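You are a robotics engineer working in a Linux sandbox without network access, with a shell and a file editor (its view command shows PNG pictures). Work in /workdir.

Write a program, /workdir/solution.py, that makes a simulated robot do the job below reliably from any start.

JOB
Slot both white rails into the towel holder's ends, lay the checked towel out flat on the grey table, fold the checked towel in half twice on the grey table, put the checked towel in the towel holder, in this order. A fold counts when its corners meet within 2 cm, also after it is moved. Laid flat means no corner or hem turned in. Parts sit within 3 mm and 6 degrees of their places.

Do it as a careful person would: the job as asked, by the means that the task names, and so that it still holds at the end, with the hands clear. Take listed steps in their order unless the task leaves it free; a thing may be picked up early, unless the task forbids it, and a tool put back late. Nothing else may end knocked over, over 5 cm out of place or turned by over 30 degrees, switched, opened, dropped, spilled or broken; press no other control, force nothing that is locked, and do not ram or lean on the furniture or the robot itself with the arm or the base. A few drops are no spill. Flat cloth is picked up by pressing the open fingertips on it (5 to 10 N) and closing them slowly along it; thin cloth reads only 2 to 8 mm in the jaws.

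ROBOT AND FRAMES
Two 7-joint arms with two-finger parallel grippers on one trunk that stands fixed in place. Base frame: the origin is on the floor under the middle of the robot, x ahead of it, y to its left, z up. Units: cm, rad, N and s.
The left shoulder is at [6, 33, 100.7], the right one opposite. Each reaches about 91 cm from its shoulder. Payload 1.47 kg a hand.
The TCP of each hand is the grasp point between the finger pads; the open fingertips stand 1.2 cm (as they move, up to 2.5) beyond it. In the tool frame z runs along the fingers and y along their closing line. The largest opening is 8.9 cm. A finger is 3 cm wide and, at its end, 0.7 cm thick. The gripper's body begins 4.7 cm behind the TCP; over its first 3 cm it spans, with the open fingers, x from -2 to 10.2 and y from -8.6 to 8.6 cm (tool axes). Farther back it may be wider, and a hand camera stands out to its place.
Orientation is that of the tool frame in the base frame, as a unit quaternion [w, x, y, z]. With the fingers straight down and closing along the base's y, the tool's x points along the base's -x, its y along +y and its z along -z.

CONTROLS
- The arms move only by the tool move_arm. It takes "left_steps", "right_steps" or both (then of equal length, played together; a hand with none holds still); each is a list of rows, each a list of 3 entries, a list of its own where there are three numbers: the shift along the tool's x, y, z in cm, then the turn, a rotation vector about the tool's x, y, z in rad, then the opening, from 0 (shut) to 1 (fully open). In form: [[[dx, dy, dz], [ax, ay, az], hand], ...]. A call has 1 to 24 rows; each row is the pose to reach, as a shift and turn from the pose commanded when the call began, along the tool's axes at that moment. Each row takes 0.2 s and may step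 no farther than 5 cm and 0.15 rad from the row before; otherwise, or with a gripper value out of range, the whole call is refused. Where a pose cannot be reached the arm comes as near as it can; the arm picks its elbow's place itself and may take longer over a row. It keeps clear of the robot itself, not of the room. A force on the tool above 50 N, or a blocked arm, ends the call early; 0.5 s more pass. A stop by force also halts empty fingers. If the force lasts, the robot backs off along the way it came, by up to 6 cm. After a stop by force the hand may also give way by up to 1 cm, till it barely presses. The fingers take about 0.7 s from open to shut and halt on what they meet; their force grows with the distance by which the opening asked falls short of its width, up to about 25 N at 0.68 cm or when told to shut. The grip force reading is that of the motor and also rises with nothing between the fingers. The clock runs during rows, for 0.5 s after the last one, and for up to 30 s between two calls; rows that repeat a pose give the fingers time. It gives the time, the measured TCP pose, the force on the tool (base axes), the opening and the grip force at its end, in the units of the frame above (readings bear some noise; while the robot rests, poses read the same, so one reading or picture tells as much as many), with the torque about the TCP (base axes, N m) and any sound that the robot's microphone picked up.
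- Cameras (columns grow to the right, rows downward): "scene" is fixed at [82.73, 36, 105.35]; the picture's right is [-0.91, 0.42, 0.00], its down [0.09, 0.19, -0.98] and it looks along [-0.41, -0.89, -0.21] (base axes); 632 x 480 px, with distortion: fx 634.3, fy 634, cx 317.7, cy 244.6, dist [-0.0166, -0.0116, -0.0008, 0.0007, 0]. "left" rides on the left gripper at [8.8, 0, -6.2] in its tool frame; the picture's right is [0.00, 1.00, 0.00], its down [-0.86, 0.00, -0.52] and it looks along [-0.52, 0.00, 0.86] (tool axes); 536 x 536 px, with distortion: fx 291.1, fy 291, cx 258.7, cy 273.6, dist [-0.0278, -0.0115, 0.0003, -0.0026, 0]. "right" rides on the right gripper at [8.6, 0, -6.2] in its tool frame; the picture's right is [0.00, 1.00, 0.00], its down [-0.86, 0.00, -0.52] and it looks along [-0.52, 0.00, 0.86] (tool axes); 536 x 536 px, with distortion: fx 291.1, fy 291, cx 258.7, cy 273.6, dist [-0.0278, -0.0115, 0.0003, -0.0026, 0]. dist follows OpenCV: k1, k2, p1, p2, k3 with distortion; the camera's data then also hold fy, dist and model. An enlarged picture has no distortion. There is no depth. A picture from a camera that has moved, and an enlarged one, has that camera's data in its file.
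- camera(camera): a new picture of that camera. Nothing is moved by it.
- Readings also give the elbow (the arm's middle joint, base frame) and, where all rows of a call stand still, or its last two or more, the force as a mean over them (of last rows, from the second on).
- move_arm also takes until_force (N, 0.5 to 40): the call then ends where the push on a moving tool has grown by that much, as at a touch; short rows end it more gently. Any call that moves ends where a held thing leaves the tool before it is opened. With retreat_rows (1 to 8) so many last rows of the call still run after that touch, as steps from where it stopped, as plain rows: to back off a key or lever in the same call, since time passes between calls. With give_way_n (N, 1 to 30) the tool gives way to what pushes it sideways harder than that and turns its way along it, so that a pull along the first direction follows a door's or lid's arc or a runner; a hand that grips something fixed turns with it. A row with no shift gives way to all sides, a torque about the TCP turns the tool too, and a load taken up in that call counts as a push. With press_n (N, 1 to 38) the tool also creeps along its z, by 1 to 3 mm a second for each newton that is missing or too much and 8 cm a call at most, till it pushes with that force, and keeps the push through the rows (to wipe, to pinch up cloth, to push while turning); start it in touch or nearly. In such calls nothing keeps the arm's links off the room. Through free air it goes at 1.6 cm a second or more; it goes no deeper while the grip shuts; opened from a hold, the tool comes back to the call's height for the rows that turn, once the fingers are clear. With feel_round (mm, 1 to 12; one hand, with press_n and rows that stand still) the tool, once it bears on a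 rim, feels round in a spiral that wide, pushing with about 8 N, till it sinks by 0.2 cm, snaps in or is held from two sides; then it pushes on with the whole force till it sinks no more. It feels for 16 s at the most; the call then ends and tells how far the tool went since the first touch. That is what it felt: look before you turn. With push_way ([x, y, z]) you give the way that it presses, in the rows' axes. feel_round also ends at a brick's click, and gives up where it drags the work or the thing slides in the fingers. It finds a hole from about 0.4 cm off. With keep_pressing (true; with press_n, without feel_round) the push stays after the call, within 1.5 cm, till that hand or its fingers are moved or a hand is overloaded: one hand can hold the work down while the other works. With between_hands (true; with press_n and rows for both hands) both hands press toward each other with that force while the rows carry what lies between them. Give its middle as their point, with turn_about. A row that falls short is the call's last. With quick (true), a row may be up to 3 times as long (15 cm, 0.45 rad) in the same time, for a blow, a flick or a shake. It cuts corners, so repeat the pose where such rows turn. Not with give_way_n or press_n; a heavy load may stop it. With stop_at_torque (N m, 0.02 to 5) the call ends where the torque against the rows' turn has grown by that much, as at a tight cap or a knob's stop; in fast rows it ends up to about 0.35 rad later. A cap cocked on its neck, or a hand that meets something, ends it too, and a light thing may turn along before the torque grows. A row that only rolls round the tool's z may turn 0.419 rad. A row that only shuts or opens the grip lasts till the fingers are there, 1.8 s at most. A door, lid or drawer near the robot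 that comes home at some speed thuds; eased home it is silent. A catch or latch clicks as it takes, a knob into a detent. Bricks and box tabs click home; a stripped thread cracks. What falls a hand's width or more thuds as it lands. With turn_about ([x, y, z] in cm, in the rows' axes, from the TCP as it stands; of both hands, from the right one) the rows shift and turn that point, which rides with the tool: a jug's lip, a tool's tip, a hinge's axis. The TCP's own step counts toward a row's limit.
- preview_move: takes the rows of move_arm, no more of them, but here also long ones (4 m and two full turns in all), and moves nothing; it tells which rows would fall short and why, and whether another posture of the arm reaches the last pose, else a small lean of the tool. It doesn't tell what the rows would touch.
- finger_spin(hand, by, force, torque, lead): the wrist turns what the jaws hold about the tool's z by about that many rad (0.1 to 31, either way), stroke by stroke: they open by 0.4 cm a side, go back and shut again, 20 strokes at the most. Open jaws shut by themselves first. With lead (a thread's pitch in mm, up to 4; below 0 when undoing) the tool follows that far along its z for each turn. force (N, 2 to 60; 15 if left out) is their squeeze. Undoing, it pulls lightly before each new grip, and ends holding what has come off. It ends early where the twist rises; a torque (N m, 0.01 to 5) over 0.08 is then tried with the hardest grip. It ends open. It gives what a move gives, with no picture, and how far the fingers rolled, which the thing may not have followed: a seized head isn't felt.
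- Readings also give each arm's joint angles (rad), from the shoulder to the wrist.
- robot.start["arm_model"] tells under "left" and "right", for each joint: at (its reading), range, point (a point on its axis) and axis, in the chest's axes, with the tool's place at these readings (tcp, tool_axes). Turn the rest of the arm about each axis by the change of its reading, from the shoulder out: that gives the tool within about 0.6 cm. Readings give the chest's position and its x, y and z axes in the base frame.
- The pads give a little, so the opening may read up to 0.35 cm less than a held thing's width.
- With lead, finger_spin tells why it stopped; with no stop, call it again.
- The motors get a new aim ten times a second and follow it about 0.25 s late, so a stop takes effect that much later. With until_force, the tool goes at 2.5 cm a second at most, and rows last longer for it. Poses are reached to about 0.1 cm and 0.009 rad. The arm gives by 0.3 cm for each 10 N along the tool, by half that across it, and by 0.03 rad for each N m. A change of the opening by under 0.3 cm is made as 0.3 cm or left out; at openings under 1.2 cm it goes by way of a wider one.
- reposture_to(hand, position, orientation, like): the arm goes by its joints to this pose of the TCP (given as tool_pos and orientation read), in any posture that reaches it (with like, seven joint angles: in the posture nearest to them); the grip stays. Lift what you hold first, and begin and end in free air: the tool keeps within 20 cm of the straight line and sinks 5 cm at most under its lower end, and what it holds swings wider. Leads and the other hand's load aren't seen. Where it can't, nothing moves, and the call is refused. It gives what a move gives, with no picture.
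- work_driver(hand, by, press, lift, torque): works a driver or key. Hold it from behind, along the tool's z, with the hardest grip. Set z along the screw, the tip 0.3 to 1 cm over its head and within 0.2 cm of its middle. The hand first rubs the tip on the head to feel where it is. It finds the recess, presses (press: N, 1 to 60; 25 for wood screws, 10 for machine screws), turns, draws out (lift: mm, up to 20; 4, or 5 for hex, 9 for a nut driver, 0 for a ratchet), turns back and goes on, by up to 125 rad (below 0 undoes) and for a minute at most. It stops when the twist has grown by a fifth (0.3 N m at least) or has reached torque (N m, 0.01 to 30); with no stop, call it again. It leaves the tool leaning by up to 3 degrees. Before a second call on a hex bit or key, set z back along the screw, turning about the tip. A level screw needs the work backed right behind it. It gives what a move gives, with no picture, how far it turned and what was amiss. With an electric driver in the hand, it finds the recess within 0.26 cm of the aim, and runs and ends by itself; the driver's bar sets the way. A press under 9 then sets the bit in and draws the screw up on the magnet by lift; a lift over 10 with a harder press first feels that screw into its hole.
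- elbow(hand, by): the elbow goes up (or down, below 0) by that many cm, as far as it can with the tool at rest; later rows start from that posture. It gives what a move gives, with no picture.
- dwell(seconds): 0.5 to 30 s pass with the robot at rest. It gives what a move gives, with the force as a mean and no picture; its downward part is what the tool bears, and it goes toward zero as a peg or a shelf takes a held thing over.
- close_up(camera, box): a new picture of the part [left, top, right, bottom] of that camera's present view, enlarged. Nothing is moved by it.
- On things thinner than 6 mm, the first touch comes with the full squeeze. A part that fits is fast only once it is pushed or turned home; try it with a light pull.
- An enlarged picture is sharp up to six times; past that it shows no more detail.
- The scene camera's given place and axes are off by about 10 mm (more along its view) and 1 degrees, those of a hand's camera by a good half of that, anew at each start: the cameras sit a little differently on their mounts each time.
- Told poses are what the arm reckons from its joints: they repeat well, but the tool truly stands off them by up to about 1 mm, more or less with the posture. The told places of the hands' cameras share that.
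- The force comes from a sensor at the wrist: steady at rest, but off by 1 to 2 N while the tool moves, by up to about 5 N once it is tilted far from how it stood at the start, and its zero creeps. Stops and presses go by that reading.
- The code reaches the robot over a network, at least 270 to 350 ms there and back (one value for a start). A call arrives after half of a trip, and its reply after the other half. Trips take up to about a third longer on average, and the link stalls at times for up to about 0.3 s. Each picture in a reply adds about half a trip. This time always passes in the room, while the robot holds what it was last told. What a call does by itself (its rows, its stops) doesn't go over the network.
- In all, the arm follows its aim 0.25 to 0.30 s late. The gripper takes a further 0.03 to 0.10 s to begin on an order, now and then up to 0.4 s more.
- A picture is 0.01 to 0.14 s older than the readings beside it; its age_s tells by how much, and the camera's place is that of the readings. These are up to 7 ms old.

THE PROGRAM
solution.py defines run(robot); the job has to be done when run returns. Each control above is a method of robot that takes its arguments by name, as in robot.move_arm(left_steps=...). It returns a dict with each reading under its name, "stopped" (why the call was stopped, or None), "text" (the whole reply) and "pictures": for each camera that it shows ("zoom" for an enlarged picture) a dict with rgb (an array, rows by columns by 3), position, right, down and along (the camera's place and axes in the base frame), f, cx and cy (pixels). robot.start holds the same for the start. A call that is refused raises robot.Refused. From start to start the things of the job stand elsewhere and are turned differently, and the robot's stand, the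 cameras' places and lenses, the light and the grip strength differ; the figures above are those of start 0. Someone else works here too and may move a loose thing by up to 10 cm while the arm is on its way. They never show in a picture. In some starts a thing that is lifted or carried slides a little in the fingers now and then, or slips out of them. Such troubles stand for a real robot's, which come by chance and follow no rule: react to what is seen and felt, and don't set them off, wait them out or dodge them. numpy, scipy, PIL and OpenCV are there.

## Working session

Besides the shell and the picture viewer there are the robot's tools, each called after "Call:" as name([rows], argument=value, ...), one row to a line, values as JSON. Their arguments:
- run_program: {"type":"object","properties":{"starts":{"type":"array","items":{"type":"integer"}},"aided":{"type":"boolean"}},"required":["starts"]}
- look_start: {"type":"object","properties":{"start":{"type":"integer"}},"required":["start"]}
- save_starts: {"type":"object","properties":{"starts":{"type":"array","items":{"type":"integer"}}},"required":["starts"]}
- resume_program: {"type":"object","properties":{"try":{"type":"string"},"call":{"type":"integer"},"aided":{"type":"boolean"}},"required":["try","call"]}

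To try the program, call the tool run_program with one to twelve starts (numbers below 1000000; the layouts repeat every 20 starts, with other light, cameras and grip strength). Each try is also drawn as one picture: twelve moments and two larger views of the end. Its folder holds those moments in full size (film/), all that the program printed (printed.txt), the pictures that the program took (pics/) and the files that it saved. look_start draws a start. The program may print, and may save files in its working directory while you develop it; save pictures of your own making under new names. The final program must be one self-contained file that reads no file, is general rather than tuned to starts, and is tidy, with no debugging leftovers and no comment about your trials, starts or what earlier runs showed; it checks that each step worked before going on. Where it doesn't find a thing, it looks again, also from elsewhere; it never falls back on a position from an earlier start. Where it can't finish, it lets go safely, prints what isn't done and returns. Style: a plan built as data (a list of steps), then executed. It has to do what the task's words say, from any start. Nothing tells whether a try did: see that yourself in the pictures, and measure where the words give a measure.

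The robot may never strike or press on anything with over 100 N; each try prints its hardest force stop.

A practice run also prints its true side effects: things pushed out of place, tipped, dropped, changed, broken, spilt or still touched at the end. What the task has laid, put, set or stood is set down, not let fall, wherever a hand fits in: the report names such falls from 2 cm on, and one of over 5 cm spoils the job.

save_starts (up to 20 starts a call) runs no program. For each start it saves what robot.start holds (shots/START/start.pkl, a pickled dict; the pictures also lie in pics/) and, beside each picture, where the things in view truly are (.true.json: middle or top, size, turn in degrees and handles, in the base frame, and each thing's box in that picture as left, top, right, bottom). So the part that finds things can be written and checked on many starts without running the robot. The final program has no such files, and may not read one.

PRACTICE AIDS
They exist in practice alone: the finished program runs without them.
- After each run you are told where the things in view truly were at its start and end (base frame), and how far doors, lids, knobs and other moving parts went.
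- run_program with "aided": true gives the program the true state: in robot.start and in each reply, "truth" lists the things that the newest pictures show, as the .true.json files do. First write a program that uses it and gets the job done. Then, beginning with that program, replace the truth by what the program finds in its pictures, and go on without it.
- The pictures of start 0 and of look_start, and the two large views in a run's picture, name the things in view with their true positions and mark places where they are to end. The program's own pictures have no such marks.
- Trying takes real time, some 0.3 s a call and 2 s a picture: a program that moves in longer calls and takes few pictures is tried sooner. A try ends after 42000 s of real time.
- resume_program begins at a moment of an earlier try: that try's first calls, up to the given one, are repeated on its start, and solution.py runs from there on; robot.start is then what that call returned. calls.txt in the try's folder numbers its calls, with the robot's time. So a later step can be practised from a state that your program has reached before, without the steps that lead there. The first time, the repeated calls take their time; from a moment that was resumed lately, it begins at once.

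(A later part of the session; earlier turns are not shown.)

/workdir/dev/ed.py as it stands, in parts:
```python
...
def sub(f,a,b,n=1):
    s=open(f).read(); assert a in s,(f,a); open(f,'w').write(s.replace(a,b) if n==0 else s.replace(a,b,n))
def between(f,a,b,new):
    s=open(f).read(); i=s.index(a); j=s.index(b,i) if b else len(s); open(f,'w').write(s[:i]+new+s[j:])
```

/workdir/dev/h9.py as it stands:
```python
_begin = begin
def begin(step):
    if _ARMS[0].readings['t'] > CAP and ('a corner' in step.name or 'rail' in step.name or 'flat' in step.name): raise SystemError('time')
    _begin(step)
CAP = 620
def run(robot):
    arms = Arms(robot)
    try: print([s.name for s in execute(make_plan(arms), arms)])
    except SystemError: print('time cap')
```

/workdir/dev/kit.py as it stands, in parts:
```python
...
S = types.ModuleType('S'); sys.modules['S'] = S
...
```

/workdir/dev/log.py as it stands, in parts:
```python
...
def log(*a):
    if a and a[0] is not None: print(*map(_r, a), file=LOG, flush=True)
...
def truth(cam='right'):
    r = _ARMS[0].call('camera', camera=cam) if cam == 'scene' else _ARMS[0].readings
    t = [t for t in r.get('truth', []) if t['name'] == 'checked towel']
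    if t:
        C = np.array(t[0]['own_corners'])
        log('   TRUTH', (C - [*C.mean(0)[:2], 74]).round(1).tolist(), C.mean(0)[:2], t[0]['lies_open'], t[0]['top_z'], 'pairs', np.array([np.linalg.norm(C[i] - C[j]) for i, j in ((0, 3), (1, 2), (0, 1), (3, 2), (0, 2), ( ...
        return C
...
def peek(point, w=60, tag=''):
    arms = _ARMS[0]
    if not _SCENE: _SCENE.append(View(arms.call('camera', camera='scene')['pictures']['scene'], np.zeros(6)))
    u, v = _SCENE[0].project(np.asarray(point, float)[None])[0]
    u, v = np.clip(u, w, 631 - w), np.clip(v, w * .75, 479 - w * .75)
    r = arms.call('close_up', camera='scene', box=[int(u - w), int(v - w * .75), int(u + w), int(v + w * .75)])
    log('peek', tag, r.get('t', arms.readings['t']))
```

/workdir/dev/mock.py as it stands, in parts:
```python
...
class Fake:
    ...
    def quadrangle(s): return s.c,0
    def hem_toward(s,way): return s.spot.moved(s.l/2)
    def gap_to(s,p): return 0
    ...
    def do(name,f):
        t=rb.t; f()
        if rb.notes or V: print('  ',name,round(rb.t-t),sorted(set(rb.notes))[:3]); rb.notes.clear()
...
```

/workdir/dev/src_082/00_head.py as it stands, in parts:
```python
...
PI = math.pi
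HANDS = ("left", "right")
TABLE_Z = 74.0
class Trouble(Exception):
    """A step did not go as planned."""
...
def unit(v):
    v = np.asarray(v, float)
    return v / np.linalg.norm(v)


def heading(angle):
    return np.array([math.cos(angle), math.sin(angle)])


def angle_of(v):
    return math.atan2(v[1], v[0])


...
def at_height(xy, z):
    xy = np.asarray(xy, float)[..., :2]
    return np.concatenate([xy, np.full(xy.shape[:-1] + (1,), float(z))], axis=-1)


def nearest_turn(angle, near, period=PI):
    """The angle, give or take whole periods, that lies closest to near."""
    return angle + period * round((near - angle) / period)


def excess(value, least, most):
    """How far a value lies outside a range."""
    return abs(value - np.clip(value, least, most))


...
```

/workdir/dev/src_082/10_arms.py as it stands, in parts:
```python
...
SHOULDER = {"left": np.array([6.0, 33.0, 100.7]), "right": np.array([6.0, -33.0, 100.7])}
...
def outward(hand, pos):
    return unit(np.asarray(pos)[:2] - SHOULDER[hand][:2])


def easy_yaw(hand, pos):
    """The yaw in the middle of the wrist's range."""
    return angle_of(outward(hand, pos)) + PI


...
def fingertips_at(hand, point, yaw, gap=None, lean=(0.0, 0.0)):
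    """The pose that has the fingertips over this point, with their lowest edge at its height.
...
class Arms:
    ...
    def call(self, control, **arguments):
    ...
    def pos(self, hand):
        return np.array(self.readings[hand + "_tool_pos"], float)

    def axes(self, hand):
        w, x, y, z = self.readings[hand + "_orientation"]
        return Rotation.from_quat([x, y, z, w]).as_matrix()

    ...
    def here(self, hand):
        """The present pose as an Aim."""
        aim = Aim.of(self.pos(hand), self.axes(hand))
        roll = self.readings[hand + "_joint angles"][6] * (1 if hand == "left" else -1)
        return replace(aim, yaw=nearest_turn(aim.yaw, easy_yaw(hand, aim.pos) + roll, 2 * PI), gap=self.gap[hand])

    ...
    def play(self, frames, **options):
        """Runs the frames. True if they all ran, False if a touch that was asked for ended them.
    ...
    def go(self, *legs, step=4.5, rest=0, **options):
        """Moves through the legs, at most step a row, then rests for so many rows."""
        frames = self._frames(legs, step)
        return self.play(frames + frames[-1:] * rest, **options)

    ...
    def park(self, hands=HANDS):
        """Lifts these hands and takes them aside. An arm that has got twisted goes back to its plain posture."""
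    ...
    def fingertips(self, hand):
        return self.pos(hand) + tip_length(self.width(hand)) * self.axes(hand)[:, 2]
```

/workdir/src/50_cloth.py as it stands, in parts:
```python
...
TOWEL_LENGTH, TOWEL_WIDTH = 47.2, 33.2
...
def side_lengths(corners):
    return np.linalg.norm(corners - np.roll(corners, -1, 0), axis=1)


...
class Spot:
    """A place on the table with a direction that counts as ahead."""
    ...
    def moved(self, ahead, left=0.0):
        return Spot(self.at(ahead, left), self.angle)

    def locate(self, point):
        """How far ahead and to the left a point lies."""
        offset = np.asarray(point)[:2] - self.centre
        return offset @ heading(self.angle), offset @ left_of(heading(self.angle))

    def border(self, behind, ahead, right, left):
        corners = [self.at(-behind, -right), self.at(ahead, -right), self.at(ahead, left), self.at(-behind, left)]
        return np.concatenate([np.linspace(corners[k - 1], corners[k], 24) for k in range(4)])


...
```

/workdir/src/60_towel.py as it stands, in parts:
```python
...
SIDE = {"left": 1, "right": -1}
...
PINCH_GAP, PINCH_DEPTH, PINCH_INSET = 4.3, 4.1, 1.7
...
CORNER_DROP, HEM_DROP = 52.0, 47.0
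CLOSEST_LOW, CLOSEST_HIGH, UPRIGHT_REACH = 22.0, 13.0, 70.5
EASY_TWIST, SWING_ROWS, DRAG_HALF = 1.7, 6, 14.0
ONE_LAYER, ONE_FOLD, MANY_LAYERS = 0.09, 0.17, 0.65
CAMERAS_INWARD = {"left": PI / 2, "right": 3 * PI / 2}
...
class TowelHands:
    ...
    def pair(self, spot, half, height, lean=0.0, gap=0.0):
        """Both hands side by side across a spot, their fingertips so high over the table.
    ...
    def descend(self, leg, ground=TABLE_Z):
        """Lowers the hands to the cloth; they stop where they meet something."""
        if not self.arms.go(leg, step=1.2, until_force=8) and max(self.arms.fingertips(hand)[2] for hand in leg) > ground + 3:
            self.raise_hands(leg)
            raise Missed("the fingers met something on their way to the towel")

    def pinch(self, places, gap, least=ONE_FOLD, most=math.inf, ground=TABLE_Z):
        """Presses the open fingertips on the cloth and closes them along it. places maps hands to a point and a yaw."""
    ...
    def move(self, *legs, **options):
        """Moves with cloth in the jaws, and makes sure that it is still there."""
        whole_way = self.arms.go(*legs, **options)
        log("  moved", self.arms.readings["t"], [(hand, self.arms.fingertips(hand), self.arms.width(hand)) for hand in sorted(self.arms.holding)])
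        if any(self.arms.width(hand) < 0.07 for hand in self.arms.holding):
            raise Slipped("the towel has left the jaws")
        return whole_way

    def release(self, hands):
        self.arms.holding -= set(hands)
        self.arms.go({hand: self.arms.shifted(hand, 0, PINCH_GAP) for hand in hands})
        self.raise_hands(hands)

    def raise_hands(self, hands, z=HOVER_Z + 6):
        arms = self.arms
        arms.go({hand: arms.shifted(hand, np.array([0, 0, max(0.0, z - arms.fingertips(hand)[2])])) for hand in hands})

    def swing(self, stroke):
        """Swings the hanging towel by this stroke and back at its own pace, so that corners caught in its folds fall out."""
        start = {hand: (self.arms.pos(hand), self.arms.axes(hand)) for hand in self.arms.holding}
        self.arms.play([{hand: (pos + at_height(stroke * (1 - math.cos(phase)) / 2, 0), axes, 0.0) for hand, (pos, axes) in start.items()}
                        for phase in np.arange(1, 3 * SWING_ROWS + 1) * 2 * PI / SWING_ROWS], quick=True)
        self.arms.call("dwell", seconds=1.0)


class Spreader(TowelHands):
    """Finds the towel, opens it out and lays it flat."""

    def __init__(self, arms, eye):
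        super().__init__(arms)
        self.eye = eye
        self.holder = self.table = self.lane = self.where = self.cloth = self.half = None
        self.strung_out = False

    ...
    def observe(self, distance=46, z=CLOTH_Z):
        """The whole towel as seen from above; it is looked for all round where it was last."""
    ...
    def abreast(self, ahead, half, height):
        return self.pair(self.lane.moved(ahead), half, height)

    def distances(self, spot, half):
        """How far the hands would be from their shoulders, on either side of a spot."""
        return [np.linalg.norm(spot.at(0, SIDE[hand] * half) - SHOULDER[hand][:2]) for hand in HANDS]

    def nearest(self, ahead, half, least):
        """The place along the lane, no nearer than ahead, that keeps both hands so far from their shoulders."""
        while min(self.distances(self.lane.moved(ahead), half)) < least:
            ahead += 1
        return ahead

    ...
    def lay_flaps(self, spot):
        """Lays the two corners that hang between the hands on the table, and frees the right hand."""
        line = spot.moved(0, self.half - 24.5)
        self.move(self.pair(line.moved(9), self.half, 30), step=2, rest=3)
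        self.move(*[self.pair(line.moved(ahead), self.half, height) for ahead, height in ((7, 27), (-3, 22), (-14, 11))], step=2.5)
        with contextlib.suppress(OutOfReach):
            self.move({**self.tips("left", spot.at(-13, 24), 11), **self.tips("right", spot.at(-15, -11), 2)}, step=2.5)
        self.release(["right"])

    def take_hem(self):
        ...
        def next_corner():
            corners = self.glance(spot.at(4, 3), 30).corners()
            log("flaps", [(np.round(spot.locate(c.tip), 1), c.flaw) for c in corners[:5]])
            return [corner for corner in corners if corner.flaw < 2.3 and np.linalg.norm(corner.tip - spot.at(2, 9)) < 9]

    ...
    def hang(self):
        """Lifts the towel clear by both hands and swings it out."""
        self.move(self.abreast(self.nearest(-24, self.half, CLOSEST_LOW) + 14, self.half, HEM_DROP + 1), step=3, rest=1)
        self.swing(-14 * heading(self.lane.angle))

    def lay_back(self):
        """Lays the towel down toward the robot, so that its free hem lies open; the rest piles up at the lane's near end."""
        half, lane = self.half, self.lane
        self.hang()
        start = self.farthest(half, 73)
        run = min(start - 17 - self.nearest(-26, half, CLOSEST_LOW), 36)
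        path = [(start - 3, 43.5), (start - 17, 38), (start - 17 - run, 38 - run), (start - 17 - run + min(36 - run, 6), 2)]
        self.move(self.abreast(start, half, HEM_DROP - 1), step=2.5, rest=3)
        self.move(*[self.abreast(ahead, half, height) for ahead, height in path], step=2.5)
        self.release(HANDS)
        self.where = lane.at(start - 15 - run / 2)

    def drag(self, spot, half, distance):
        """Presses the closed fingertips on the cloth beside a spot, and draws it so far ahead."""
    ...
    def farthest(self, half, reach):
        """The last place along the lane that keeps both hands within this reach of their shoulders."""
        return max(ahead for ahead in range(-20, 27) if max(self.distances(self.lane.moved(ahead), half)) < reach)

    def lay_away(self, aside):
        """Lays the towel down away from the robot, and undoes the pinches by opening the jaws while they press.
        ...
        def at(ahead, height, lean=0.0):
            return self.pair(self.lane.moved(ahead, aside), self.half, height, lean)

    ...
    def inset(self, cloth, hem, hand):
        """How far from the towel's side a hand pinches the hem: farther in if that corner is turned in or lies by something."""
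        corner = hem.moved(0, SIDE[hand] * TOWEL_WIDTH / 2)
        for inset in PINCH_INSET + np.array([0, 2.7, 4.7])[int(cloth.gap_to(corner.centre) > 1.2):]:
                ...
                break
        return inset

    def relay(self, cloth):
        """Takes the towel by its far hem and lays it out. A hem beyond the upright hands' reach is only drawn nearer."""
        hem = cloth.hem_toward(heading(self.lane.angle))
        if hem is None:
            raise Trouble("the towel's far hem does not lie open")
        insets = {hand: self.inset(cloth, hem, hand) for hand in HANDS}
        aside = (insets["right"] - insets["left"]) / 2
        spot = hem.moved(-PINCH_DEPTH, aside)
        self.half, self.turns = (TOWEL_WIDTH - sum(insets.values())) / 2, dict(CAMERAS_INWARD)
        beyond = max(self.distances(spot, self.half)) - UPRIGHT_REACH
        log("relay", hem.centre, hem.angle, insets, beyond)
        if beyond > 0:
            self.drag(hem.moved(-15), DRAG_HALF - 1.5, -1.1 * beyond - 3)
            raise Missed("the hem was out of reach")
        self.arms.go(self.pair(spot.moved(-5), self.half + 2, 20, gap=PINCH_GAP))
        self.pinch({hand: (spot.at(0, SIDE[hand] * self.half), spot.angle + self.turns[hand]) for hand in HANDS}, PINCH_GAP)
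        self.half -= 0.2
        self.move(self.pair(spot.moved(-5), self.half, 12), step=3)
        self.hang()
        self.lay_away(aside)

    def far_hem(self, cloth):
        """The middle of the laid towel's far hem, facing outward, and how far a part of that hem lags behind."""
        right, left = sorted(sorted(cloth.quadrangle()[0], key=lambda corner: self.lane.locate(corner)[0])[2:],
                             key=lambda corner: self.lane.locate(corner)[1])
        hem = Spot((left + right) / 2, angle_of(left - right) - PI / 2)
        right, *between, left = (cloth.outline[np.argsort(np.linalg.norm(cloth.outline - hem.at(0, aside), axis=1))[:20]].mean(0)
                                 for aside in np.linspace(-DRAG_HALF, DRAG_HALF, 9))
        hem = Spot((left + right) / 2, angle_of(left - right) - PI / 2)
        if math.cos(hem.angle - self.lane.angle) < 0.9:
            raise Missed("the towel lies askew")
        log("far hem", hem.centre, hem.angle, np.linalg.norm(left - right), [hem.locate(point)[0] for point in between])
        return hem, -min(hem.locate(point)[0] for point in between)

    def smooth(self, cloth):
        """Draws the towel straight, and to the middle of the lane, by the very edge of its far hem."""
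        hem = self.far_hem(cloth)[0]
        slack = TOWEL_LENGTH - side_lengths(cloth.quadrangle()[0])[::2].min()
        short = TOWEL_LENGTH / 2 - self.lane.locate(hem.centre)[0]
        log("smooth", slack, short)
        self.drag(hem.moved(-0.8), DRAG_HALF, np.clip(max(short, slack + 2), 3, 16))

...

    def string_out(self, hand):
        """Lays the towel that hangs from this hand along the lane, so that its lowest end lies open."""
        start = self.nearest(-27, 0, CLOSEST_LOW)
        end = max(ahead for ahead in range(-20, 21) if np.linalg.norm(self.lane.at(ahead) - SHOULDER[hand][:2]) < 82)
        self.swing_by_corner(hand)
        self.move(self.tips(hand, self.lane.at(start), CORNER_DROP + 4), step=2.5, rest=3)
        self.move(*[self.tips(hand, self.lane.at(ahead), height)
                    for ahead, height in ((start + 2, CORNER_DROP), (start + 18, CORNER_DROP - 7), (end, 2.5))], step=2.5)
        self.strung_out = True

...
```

```bash
cd /workdir; cp -r src dev/src_083; cat > /tmp/e1.py <<'E'
from ed import *
f='src/60_towel.py'
sub(f,'EASY_TWIST, SWING_ROWS, DRAG_HALF = 1.7, 6, 14.0','EASY_TWIST, DRAG_HALF, BLUNT = 1.7, 14.0, 0.75')
between(f,'    def swing(self, stroke):','class Spreader','''    def swing(self, stroke, rows=6):
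        """Swings the hanging towel by this stroke and back, in so many rows, so that corners caught in its folds fall out."""
        start = {hand: (self.arms.pos(hand), self.arms.axes(hand)) for hand in self.arms.holding}
        self.arms.play([{hand: (pos + at_height(stroke * (1 - math.cos(phase)) / 2, 0), axes, 0.0) for hand, (pos, axes) in start.items()}
                        for phase in np.arange(1, 3 * rows + 1) * 2 * PI / rows], quick=True)
        self.arms.call("dwell", seconds=1.0)


''')
sub(f,'''        self.move(self.pair(line.moved(9), self.half, 30), step=2, rest=3)
        self.move(*[self.pair(line.moved(ahead), self.half, height) for ahead, height in ((7, 27), (-3, 22), (-14, 11))], step=2.5)
''','''        self.move(self.pair(line.moved(8), self.half, 38), step=2.5, rest=1)
        truth('scene')
        self.swing(9 * heading(line.angle), 4)
        self.move(self.pair(line.moved(18), self.half, 33), step=2, rest=2)
        truth('scene')
        self.move(*[self.pair(line.moved(ahead), self.half, height) for ahead, height in ((-3, 22), (-14, 11))], step=2.5)
''')
sub(f,'corner.flaw < 2.3 and','corner.flaw < 4 and')
sub(f,'self.half, HEM_DROP + 1), step=3, rest=1)','self.half, HEM_DROP + 2), step=3, rest=1)')
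between(f,'        run = min(start - 17','        self.release(HANDS)','''        run = min(start - 20 - self.nearest(-26, half, CLOSEST_LOW), 36)
        path = [(start - 20, 38), (start - 20 - run, 38 - run), (start - 20 - run + min(36 - run, 6), 2)]
        self.move(self.abreast(start, half, HEM_DROP), step=2.5, rest=3)
        truth('scene')
        self.move(*[self.abreast(ahead, half, height) for ahead, height in path], step=2.5)
''')
sub(f,'self.where = lane.at(start - 15 - run / 2)','self.where = lane.at(start - 17 - run / 2)')
between(f,'    def relay(self, cloth):','    def far_hem(','''    def take_far_hem(self):
        """Lifts the towel by its far hem; gives how far the middle between the hands lies to the left of the hem's.

        A hem beyond the upright hands' reach is drawn nearer first.
        """
        for _ in range(4):
            hem = self.cloth.hem_toward(heading(self.lane.angle))
            if hem is None:
                raise Trouble("the towel's far hem does not lie open")
            insets = {hand: self.inset(self.cloth, hem, hand) for hand in HANDS}
            aside = (insets["right"] - insets["left"]) / 2
            spot, half = hem.moved(-PINCH_DEPTH, aside), (TOWEL_WIDTH - sum(insets.values())) / 2
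            self.half, self.turns = half - 0.2, dict(CAMERAS_INWARD)
            beyond = max(self.distances(spot, half)) - UPRIGHT_REACH
            log("relay", hem.centre, hem.angle, insets, beyond)
            if beyond > 0:
                self.drag(hem.moved(-15), DRAG_HALF - 1.5, -1.1 * beyond - 3)
            else:
                self.arms.go(self.pair(spot.moved(-5), half + 2, 20, gap=PINCH_GAP))
                with contextlib.suppress(Missed):
                    self.pinch({hand: (spot.at(0, SIDE[hand] * half), spot.angle + self.turns[hand]) for hand in HANDS}, PINCH_GAP)
                    self.move(self.pair(spot.moved(-5), self.half, 12), step=3)
                    return aside
            self.observe()
        raise Trouble("the towel's far hem cannot be pinched")

    def relay(self):
        """Takes the towel by its far hem and lays it out."""
        aside = self.take_far_hem()
        self.hang()
        self.lay_away(aside)

    def turn_over(self):
        """Lays the towel down on its other face, so that what was tucked under comes to lie on top."""
        log("turn over")
        self.take_far_hem()
        self.lay_back()

''')
sub(f,'''    def far_hem(self, cloth):
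        """The middle of the laid towel's far hem, facing outward, and how far a part of that hem lags behind."""
''','''    def far_hem(self):
        """The middle of the laid towel's far hem, facing outward, and how far a part of that hem lags behind."""
        cloth = self.cloth
''')
between(f,'    def smooth(self, cloth):','    def string_out(','''    def smooth(self):
        """Draws the towel straight, and to the middle of the lane, by the very edge of its far hem."""
        hem = self.far_hem()[0]
        slack = TOWEL_LENGTH - side_lengths(self.cloth.quadrangle()[0])[::2].min()
        short = TOWEL_LENGTH / 2 - self.lane.locate(hem.centre)[0]
        log("smooth", slack, short)
        self.drag(hem.moved(-0.8), DRAG_HALF, np.clip(max(short, slack + 2), 3, 16))

    def uncurl(self):
        """If a part of the far hem stands up, draws the towel back, so that it falls over outward."""
        hem, lag = self.far_hem()
        if lag > 0.55:
            self.drag(hem.moved(-15), DRAG_HALF - 1.5, -4.5)
        else:
            self.smooth()

    def flick(self, spot):
        """Passes a fingertip outward closely over a corner, so that a tip that is turned in on top is laid over."""
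        def cost(hand, yaw):
            room = self.table.room(Spot(spot.centre, yaw).border(10.5, 4, 7.5, 7.5), "tall things").min()
            return (excess(math.dist(spot.centre, SHOULDER[hand][:2]), 30, UPRIGHT_REACH - 5) + max(1 - room, 0) +
                    abs(nearest_turn(yaw - easy_yaw(hand, spot.centre), 0, 2 * PI)))

        hand, yaw = min(itertools.product(HANDS, (spot.angle + PI / 2, spot.angle - PI / 2)), key=lambda way: cost(*way))

        def over(ahead, height):
            return {hand: fingertips_at(hand, at_height(spot.at(ahead), TABLE_Z + height), yaw, 0.0)}

        self.arms.park([HANDS[hand == "left"]])
        self.arms.go(over(-5, 15), over(-5, 5))
        self.descend(over(-5, 0.45))
        log("flick", hand, spot.centre, self.arms.fingertips(hand), self.arms.here(hand).lean)
        log(peek(at_height(spot.centre, 75), 30, 'flick'))
        self.arms.go(over(-0.4, 0.45), step=0.6, until_force=5)
        self.descend(over(-0.4, 0.05))
        self.raise_hands([hand])

    def turn_out_corners(self):
        corners = self.cloth.quadrangle()[0]
        for corner, before, after in zip(corners, np.roll(corners, 1, 0), np.roll(corners, -1, 0)):
            if BLUNT - 0.1 < self.cloth.gap_to(corner) < 3:
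                self.flick(Spot(corner, angle_of(unit(corner - before) + unit(corner - after))))

    def is_flat(self):
        corners, stray = self.observe().quadrangle()
        truth()
        log("flat?", side_lengths(corners), stray, [self.cloth.gap_to(corner) for corner in corners], corners.ravel())
        return stray < BLUNT and (abs(side_lengths(corners) - [TOWEL_LENGTH + 0.15, TOWEL_WIDTH] * 2) < [0.65, 0.9] * 2).all()

    def lay_flat(self):
        """Lays the towel down and smooths it, again and again, till it is seen to be flat."""
        for remedy in [self.relay, self.uncurl, self.smooth, self.turn_out_corners, self.turn_over] * 3:
            if self.is_flat():
                return
            with contextlib.suppress(Missed, OutOfReach):
                remedy()
            if self.arms.holding:
                break
        raise Trouble("the towel does not come to lie flat")

''')
E
PYTHONPATH=dev python3 /tmp/e1.py; cat dev/ed.py; cat dev/mock.py | head -150
```

```text
import os
os.chdir('/workdir')
def sub(f,a,b,n=1):
    s=open(f).read(); assert a in s,(f,a); open(f,'w').write(s.replace(a,b) if n==0 else s.replace(a,b,n))
def between(f,a,b,new):
    s=open(f).read(); i=s.index(a); j=s.index(b,i) if b else len(s); open(f,'w').write(s[:i]+new+s[j:])
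"""Kinematics-only dry run of the towel steps: python3 mock.py RUN..."""
from kit import *
from scipy.spatial.transform import Rotation as R
from dataclasses import replace
import math
S.truth=lambda *a:None; S.keep=lambda *a:None
V='-v' in sys.argv
if not V: S.log=lambda *a:None
class Robot:
    class Refused(Exception): pass
    def __init__(s):
        s.p={'left':np.array([28.,38,108]),'right':np.array([21.,-66,108])}; s.a={h:S.orientation(math.pi) for h in s.p}; s.w={h:8.89 for h in s.p}; s.t=0; s.span=50; s.notes=[]
        s.start=s.reply()
    def reply(s,stopped=None):
        r=dict(t=s.t,stopped=stopped,text='')
        for h in s.p:
            x,y,z,w=R.from_matrix(s.a[h]).as_quat(); aim=S.Aim.of(s.p[h],s.a[h])
            roll=S.nearest_turn(aim.yaw-S.easy_yaw(h,s.p[h]),0,2*math.pi)*(1 if h=='left' else -1)
            r.update({h+'_tool_pos':s.p[h].tolist(),h+'_orientation':[w,x,y,z],h+'_gripper_width':max(s.w[h],.5),h+'_wrist_force':[0,0,0],h+'_joint angles':S.PLAIN_POSTURE[h][:6]+[roll]})
        return r
    def move_arm(s,quick=False,**k):
        p0={h:s.p[h].copy() for h in s.p}; a0=dict(s.a); n=max(len(k.get(h+'_steps',[])) for h in s.p); assert n<=24
        for i in range(n):
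            for h in s.p:
                if h+'_steps' not in k: continue
                d,r,g=k[h+'_steps'][i]; p=p0[h]+a0[h]@d; a=a0[h]@R.from_rotvec(r).as_matrix(); m=3 if quick else 1
                assert np.linalg.norm(p-s.p[h])<=5*m and R.from_matrix(a.T@s.a[h]).magnitude()<=.15*m,('row',i,h,p-s.p[h],R.from_matrix(a.T@s.a[h]).magnitude())
                s.p[h],s.a[h],s.w[h]=p,a,g*8.89
                if S.stretch(h,p,a)>64.9: s.notes.append(f'{h} stretched {p.round()}')
                tw=abs(S.nearest_turn(S.Aim.of(p,a).yaw-S.easy_yaw(h,p),0,2*math.pi))
                if tw>2.5: s.notes.append(f'{h} twist {tw:.1f}')
            s.t+=.2
            if k.get('until_force')==4 and 'left_steps' in k and np.linalg.norm(s.p['left']-s.p['right'])>s.span: return s.reply('force')
        s.t+=.9
        return s.reply()
    def dwell(s,seconds): s.t+=seconds; return s.reply()
    def preview_move(s,**k): return {'every row is in reach':1}
    def reposture_to(s,**k): return s.reply()
class Fake:
    def __init__(s,spot,l,w): s.spot=spot; s.c=S.rectangle(spot.centre,spot.angle,l,w); s.centre=spot.centre; s.l=l
    def quadrangle(s): return s.c,0
    def hem_toward(s,way): return s.spot.moved(s.l/2)
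    def gap_to(s,p): return 0
def un(o):
    if isinstance(o,list): return [un(b) for b in o]
    if isinstance(o,dict) and '_class' in o:
        x=object.__new__(getattr(S,o['_class'])); x.__dict__.update({k:un(v) for k,v in o.items() if k!='_class'}); return x
    return o
def corner(p,a): return S.Corner(p,np.array([S.heading(a-math.pi/4),S.heading(a+math.pi/4)]),.3)
PLOTS=[]
for run in [a for a in sys.argv[1:] if a[0]!='-']:
    st=pickle.load(open(sorted(glob.glob(f'/workdir/runs/{run}/state_*'))[-1],'rb'))
    if st[2]['table'] is None: continue
    rb=Robot(); arms=S.Arms(rb); eye=S.Eye(arms); work=S.HolderWork(arms,eye); sp=S.Spreader(arms,eye); fo=S.Folder(arms,sp); so=S.Stower(arms,fo,work)
    work.holder=sp.holder=un(st[1]['holder']); sp.table=un(st[2]['table']); sp.lane=lane=next(sp.table.spots(*S.LANE))
    print(run,'lane',lane.centre,round(math.degrees(lane.angle)),'edge',sp.table.edge)
    def do(name,f):
        t=rb.t; f()
        if rb.notes or V: print('  ',name,round(rb.t-t),sorted(set(rb.notes))[:3]); rb.notes.clear()
    do('corner',lambda:sp.pinch_corner('left',lambda:[corner(lane.at(5,8),-2.5)],''))
    sp.glance=lambda p,h:types.SimpleNamespace(tip_toward=lambda w:corner(p-[0,3],1.2),corners=lambda:[corner(p+[-2,5],3.1)])
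    do('diagonal',sp.take_diagonal)
    old=sp.lay_flaps
    def lf(s): old(s); rb.span=26
    sp.lay_flaps=lf
    do('hem',sp.take_hem); do('back',sp.lay_back)
    do('drag',lambda:sp.drag(lane.moved(15),12.5,-8))
    do('relay',lambda:sp.relay(Fake(lane.moved(sp.farthest(12.5,73)-29),46.5,33.2))); do('smooth',lambda:sp.drag(S.Spot(sp.where,lane.angle).moved(22),14,max(4,-lane.locate(sp.where)[0]))); print('   lies at',np.round(lane.locate(sp.where),1),end='')
    sp.cloth=Fake(S.Spot(sp.where,lane.angle),46.5,33.2); arms.go(S.PARKED)
    do('pinch1',fo.pinch_single); do('fold1',lambda:fo.fold(S.FIRST_FOLD)); print('  L1',fo.packet.centre,round(math.degrees(fo.packet.angle))-90,end='')
    sp.cloth=Fake(fo.packet,33.2,23.2); arms.go(S.PARKED)
    do('pinch2',fo.pinch_double); do('fold2',lambda:fo.fold(S.SECOND_FOLD)); print('  L2',fo.packet.centre,round(math.degrees(fo.packet.angle))-90)
    sp.cloth=Fake(fo.packet,23.2,16.6); arms.go(S.PARKED)
    fo.check=lambda o:None; start=fo.packet; do('line',so.line_up); r=so.route; print('   route',round(math.degrees(r.home.angle)),round(r.bend,2),r.gate().centre,'cost',round(so.route_cost(r),1),'room',sp.table.room(S.packet_border(r.gate())).min()); do('scoop',so.scoop); do('tow',so.tow); PLOTS.append((run,work.holder,sp.table,lane,start,r)); arms.holding={'left'}; do('put',sp.put_down); do('park',lambda:S.clear_away(arms))

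import maps
ims=[]
for run,holder,table,lane,start,r in PLOTS:
    im=maps.base(int(run.split('start')[1])%20,table,holder)
    maps.poly(im,S.rectangle(lane.centre,lane.angle,47.5,33.3),(0,160,0)); maps.poly(im,S.packet_border(start),(255,0,255)); maps.poly(im,S.packet_border(r.gate()),(255,0,0))
    cv2.polylines(im,[maps.px([r.gate().at(-7.4)]+[s.centre for s,_,_ in r.tow()])],False,(0,0,255),1); ims.append(im)
while len(ims)%5: ims.append(ims[0]*0)
cv2.imwrite('/workdir/tmp/m.png',np.vstack([np.hstack(ims[i:i+5]) for i in range(0,len(ims),5)]))
```

```bash
cd /workdir; cat > /tmp/e2.py <<'E'
from ed import *
f='src/60_towel.py'
between(f,'        for remedy in [self.relay,','    def string_out(','''        remedies = ([self.relay, self.uncurl, self.smooth, self.turn_out_corners, self.turn_over] * 3)[:-1]
        while not self.is_flat():
            if not remedies:
                raise Trouble("the towel does not come to lie flat")
            with contextlib.suppress(Missed):
                remedies.pop(0)()

''')
sub(f,'''                self.flick(Spot(corner, angle_of(unit(corner - before) + unit(corner - after))))
''','''                with contextlib.suppress(OutOfReach):
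                    self.flick(Spot(corner, angle_of(unit(corner - before) + unit(corner - after))))
                self.raise_hands(HANDS)
''')
sub(f,'''        self.descend(over(-0.4, 0.05))
        self.raise_hands([hand])
''','''        self.descend(over(-0.4, 0.05))
''')
m='dev/mock.py'
sub(m,"do('relay',lambda:sp.relay(Fake(lane.moved(sp.farthest(12.5,73)-29),46.5,33.2)));","sp.cloth=Fake(lane.moved(sp.farthest(12.5,73)-29),46.5,33.2); do('turn',sp.turn_over); do('relay',sp.relay);")
sub(m,"    sp.cloth=Fake(S.Spot(sp.where,lane.angle),46.5,33.2); arms.go(S.PARKED)\n","    sp.cloth=Fake(S.Spot(sp.where,lane.angle),46.5,33.2); arms.go(S.PARKED); sp.cloth.gap_to=lambda p:1; do('flick',sp.turn_out_corners); arms.go(S.PARKED); print('  near corners',[round(min(math.dist(c,S.SHOULDER[h][:2]) for h in S.HANDS)) for c in sp.cloth.c],end='')\n")
sub(m,"S.truth=lambda *a:None;","S.peek=S.truth=lambda *a:None;")
E
PYTHONPATH=dev python3 /tmp/e2.py; cat dev/build.sh dev/kit.py | head -50; bash dev/build.sh dev/h9.py; python3 dev/undef.py; cd dev; time python3 mock.py $(cat all.txt) 2>&1 | cut -c1-220
```

```text
#!/bin/bash
# build.sh [dev files appended] | final
cd /workdir
if [ "$1" == final ]; then cat src/*.py | grep -v -E '^\s*(log|dump|truth)\(' > solution.py; else cat src/*.py dev/log.py $@ > solution.py; fi
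python3 -c "import ast;ast.parse(open('solution.py').read())"; date
import os, sys, glob, json, pickle, importlib.util, types, time
sys.path.insert(0, '/workdir/dev')
import numpy as np, cv2
from tools import load
from mont import mont
from lay import things
S = types.ModuleType('S'); sys.modules['S'] = S
exec(compile(''.join(open(f).read() for f in sorted(glob.glob('/workdir/src/*.py'))), 'src', 'exec'), S.__dict__)
def sdir(s): return f'/workdir/runs/023_start{s}' if s < 9 else f'/workdir/runs/024_start{s}'
def views(d, mount=None, cam='right'):
    mount = np.zeros(6) if mount is None else mount
    return [S.View(load(f), mount) for f in sorted(glob.glob(d + f'/pics/*_{cam}.png')) if '/000_' not in f]
np.set_printoptions(precision=2, suppress=True, linewidth=170)
def _r(a): return round(float(a), 2) if isinstance(a, float) else [_r(b) for b in a] if isinstance(a, (list, tuple)) else a
S.log = lambda *a: print(*map(_r, a)); S.dump = lambda *a: None
def undump(f):
    def un(o):
        if isinstance(o, list): return [un(b) for b in o]
        if isinstance(o, dict) and '_class' in o:
            x = object.__new__(getattr(S, o.pop('_class'))); x.__dict__.update(o); return x
        return o
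    return un(pickle.load(open(f, 'rb')))
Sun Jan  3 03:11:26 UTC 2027
undefined set()
unused {'restore'}
unknown attrs set()
059_start200 lane [ 58.   -10.17] 4 edge 29.0
   hem 41 ['left stretched [ 67.  15. 114.]', 'right stretched [ 66. -34. 114.]', 'right stretched [ 71. -34. 114.]']
   lies at [0. 0.]  near corners [78, 40, 30, 77]  L1 [ 51.   -13.17] 28  L2 [ 56.   -10.17] 0
   route -3 1.1 [ 77.77 -28.4 ] cost 3.8 room 4.242640687119285
059_start201 lane [ 49.   -16.36] 4 edge 19.0
   lies at [1. 0.]  near corners [73, 37, 22, 68]  L1 [ 49.   -16.36] 28  L2 [ 56.   -17.36] 0
   route -12 0.8 [ 76.29 -41.66] cost 2.0 room 0.5
059_start202 lane [ 53.   -11.76] -4 edge 24.0
   hem 40 ['left stretched [ 66.  12. 114.]']
   lies at [0. 0.]  near corners [77, 36, 24, 69]  L1 [49.   -7.76] 60  L2 [ 56.   -12.76] 0
   route 88 0.0 [ 41.96 -17.25] cost 0.0 room 3.5
059_start203 lane [49.   -7.75] -4 edge 19.0
   lies at [0. 0.]  near corners [72, 31, 21, 65]  L1 [49.   -9.75] 12  L2 [ 56.   -10.75] 0
   route 102 0.0 [ 42.37 -15.49] cost 0.0 room 4.0
056_start164 lane [51.   -2.59] 12 edge 19.5
   hem 40 ['right stretched [ 67. -24. 114.]']
   lies at [0. 0.]  near corners [66, 31, 27, 74]  L1 [51.   -7.59] 40  L2 [56.   -2.59] -8
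   route -16 0.95 [ 76.82 -32.04] cost 2.8 room 0.5
057_start185 lane [57.   -9.37] -4 edge 29.0
   hem 40 ['left stretched [ 65.  15. 114.]', 'left stretched [ 70.  14. 114.]', 'right stretched [ 66. -35. 114.]']
   lies at [0. 0.]  near corners [80, 38, 28, 73]  L1 [52.   -5.37] 60  L2 [56.   -7.37] 0
   route -7 1.05 [ 77.33 -21.02] cost 3.4 room 4.242640687119285
059_start206 lane [47.   -5.52] -4 edge 19.0
   lies at [0. 0.]  near corners [69, 28, 21, 64]  L1 [60.   -2.52] 24  L2 [57.   -8.52] 0
   route 71 0.0 [ 58.39 -14.29] cost 0.0 room 3.640054944640259
059_start207 lane [61.   -7.14] -4 edge 34.0
   hem 40 ['left stretched [ 69.  17. 115.]', 'left stretched [ 73.  17. 115.]', 'right stretched [ 70. -32. 115.]']
   lies at [-0.  0.]  near corners [83, 40, 33, 77]  L1 [55.   -6.14] 24  L2 [56.   -3.14] -8
   route 127 -0.35 [ 45.6  -14.71] cost 0.4 room 0.5
059_start208 lane [63.    6.48] -12 edge 34.0
   hem 40 ['left stretched [ 74.  29. 115.]', 'left stretched [ 78.  28. 115.]']
   lies at [0. 0.]  near corners [85, 38, 42, 78]  L1 [53.   12.48] 20  L2 [59.    7.48] -12
   route 143 -0.85 [44.4   5.65] cost 2.2 room 2.0
059_start209 lane [49.   -7.16] -4 edge 19.0
   lies at [0. 0.]  near corners [72, 30, 22, 65]  L1 [ 56.   -12.16] 56  L2 [56.   -8.16] 0
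   route 66 0.0 [ 54.98 -18.95] cost 0.0 room 3.8078865529319543
057_start190 lane [ 52.  -13.2] 0 edge 24.0
   hem 40 ['left stretched [ 63.  11. 114.]']
   lies at [0. 0.]  near corners [75, 37, 23, 69]  L1 [ 52.  -12.2] 36  L2 [56.  -9.2] 0
   route 168 -1.05 [ 35.96 -25.79] cost 3.3 room 1.0
059_start211 lane [ 58.   -19.48] 4 edge 29.0
   hem 41 ['left stretched [ 63.   5. 115.]', 'left stretched [ 67.   6. 115.]', 'right stretched [ 66. -43. 115.]']
   lies at [0. 0.]  near corners [81, 40, 30, 76]  L1 [ 52.   -12.48] 36  L2 [ 55.   -13.48] 0
   route -2 1.3 [ 77.1  -31.39] cost 5.2 room 4.0
057_start192 lane [57.    3.47] 0 edge 29.0
   hem 40 ['left stretched [ 68.  28. 114.]', 'right stretched [ 68. -21. 114.]']
   lies at [0. 0.]  near corners [75, 31, 34, 77]  L1 [50.    3.47] 28  L2 [59.    2.47] -4
   route 11 0.85 [73.73 -6.95] cost 2.2 room 3.905124837953327
059_start213 lane [ 45.   -23.31] -4 edge 19.0
   hem 41 ['left stretched [ 58.   0. 114.]', 'left stretched [ 63.   0. 114.]']
   lies at [0. 0.]  near corners [68, 33, 16, 62]  L1 [ 46.   -22.31] 0   fold2 23 ['left twist 2.5']
  L2 [ 58.   -24.31] 4
   route 81 0.0 [ 52.39 -27.75] cost 0.0 room 4.0
059_start214 lane [54.    3.38] 0 edge 24.0
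   hem 40 ['right stretched [ 65. -21. 114.]']
   lies at [0. 0.]  near corners [72, 28, 32, 74]  L1 [47.    7.38] 32  L2 [59.    2.38] -4
   route 71 0.0 [59.42 -7.49] cost 0.0 room 3.5355339059327378
057_start195 lane [53.   -9.62] 0 edge 24.0
   hem 40 ['left stretched [ 64.  15. 114.]']
   lies at [0. 0.]  near corners [75, 35, 25, 71]  L1 [ 51.   -11.62] 36  L2 [56.   -4.62] -8
   route 16 0.95 [ 76.89 -21.57] cost 3.0 room 4.0
056_start177 lane [48.   -7.36] 0 edge 19.0
   lies at [0. 0.]  near corners [69, 30, 21, 66]  L1 [54.   -3.36] 24  L2 [56.   -8.36] 0
   route 0 1.15 [ 76.13 -15.6 ] cost 4.2 room 4.031128874149275
053_start158 lane [54.   -8.82] 4 edge 24.0
   hem 40 ['right stretched [ 67. -32. 114.]']
   lies at [0. 0.]  near corners [74, 36, 27, 73]  L1 [51.   -7.82] 40  L2 [55.   -3.82] -8
   route 31 0.1 [ 78.57 -30.09] cost 0.1 room 3.0
057_start199 lane [54.    1.57] 0 edge 24.0
   lies at [0. 0.]  near corners [73, 29, 31, 73]  L1 [54.   -4.43] 52  L2 [56.   -3.43] -8
   route 140 -0.75 [35.13 -4.33] cost 1.7 room 2.0
real	1m11.449s
user	1m1.343s
sys	0m9.751s
```

```bash
cd /workdir; cat > /tmp/e3.py <<'E'
from ed import *
f='src/60_towel.py'
sub(f,'self.pair(line.moved(8), self.half, 38)','self.pair(line.moved(10), self.half, 37)')
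sub(f,'self.swing(9 * heading(line.angle), 4)','self.swing(-9 * heading(line.angle), 4)')
E
PYTHONPATH=dev python3 /tmp/e3.py; sed -i 's/^CAP = .*/CAP = 900/' dev/h9.py; bash dev/build.sh dev/h9.py; python3 dev/undef.py; cd dev; python3 mock.py $(cat all.txt) 2>&1 | grep -E "stretched|twist|Error|Trace" | cut -c1-220
grep -n "def lay_flat" -A10 ../src/60_towel.py
```

```text
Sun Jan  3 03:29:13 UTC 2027
undefined set()
unused {'restore'}
unknown attrs set()
   lies at [0. 0.]  near corners [68, 33, 16, 62]  L1 [ 46.   -22.31] 0   fold2 23 ['left twist 2.5']
446:    def lay_flat(self):
447-        """Lays the towel down and smooths it, again and again, till it is seen to be flat."""
448-        remedies = ([self.relay, self.uncurl, self.smooth, self.turn_out_corners, self.turn_over] * 3)[:-1]
449-        while not self.is_flat():
450-            if not remedies:
451-                raise Trouble("the towel does not come to lie flat")
452-            with contextlib.suppress(Missed):
453-                remedies.pop(0)()
454-
455-    def string_out(self, hand):
456-        """Lays the towel that hangs from this hand along the lane, so that its lowest end lies open."""
```

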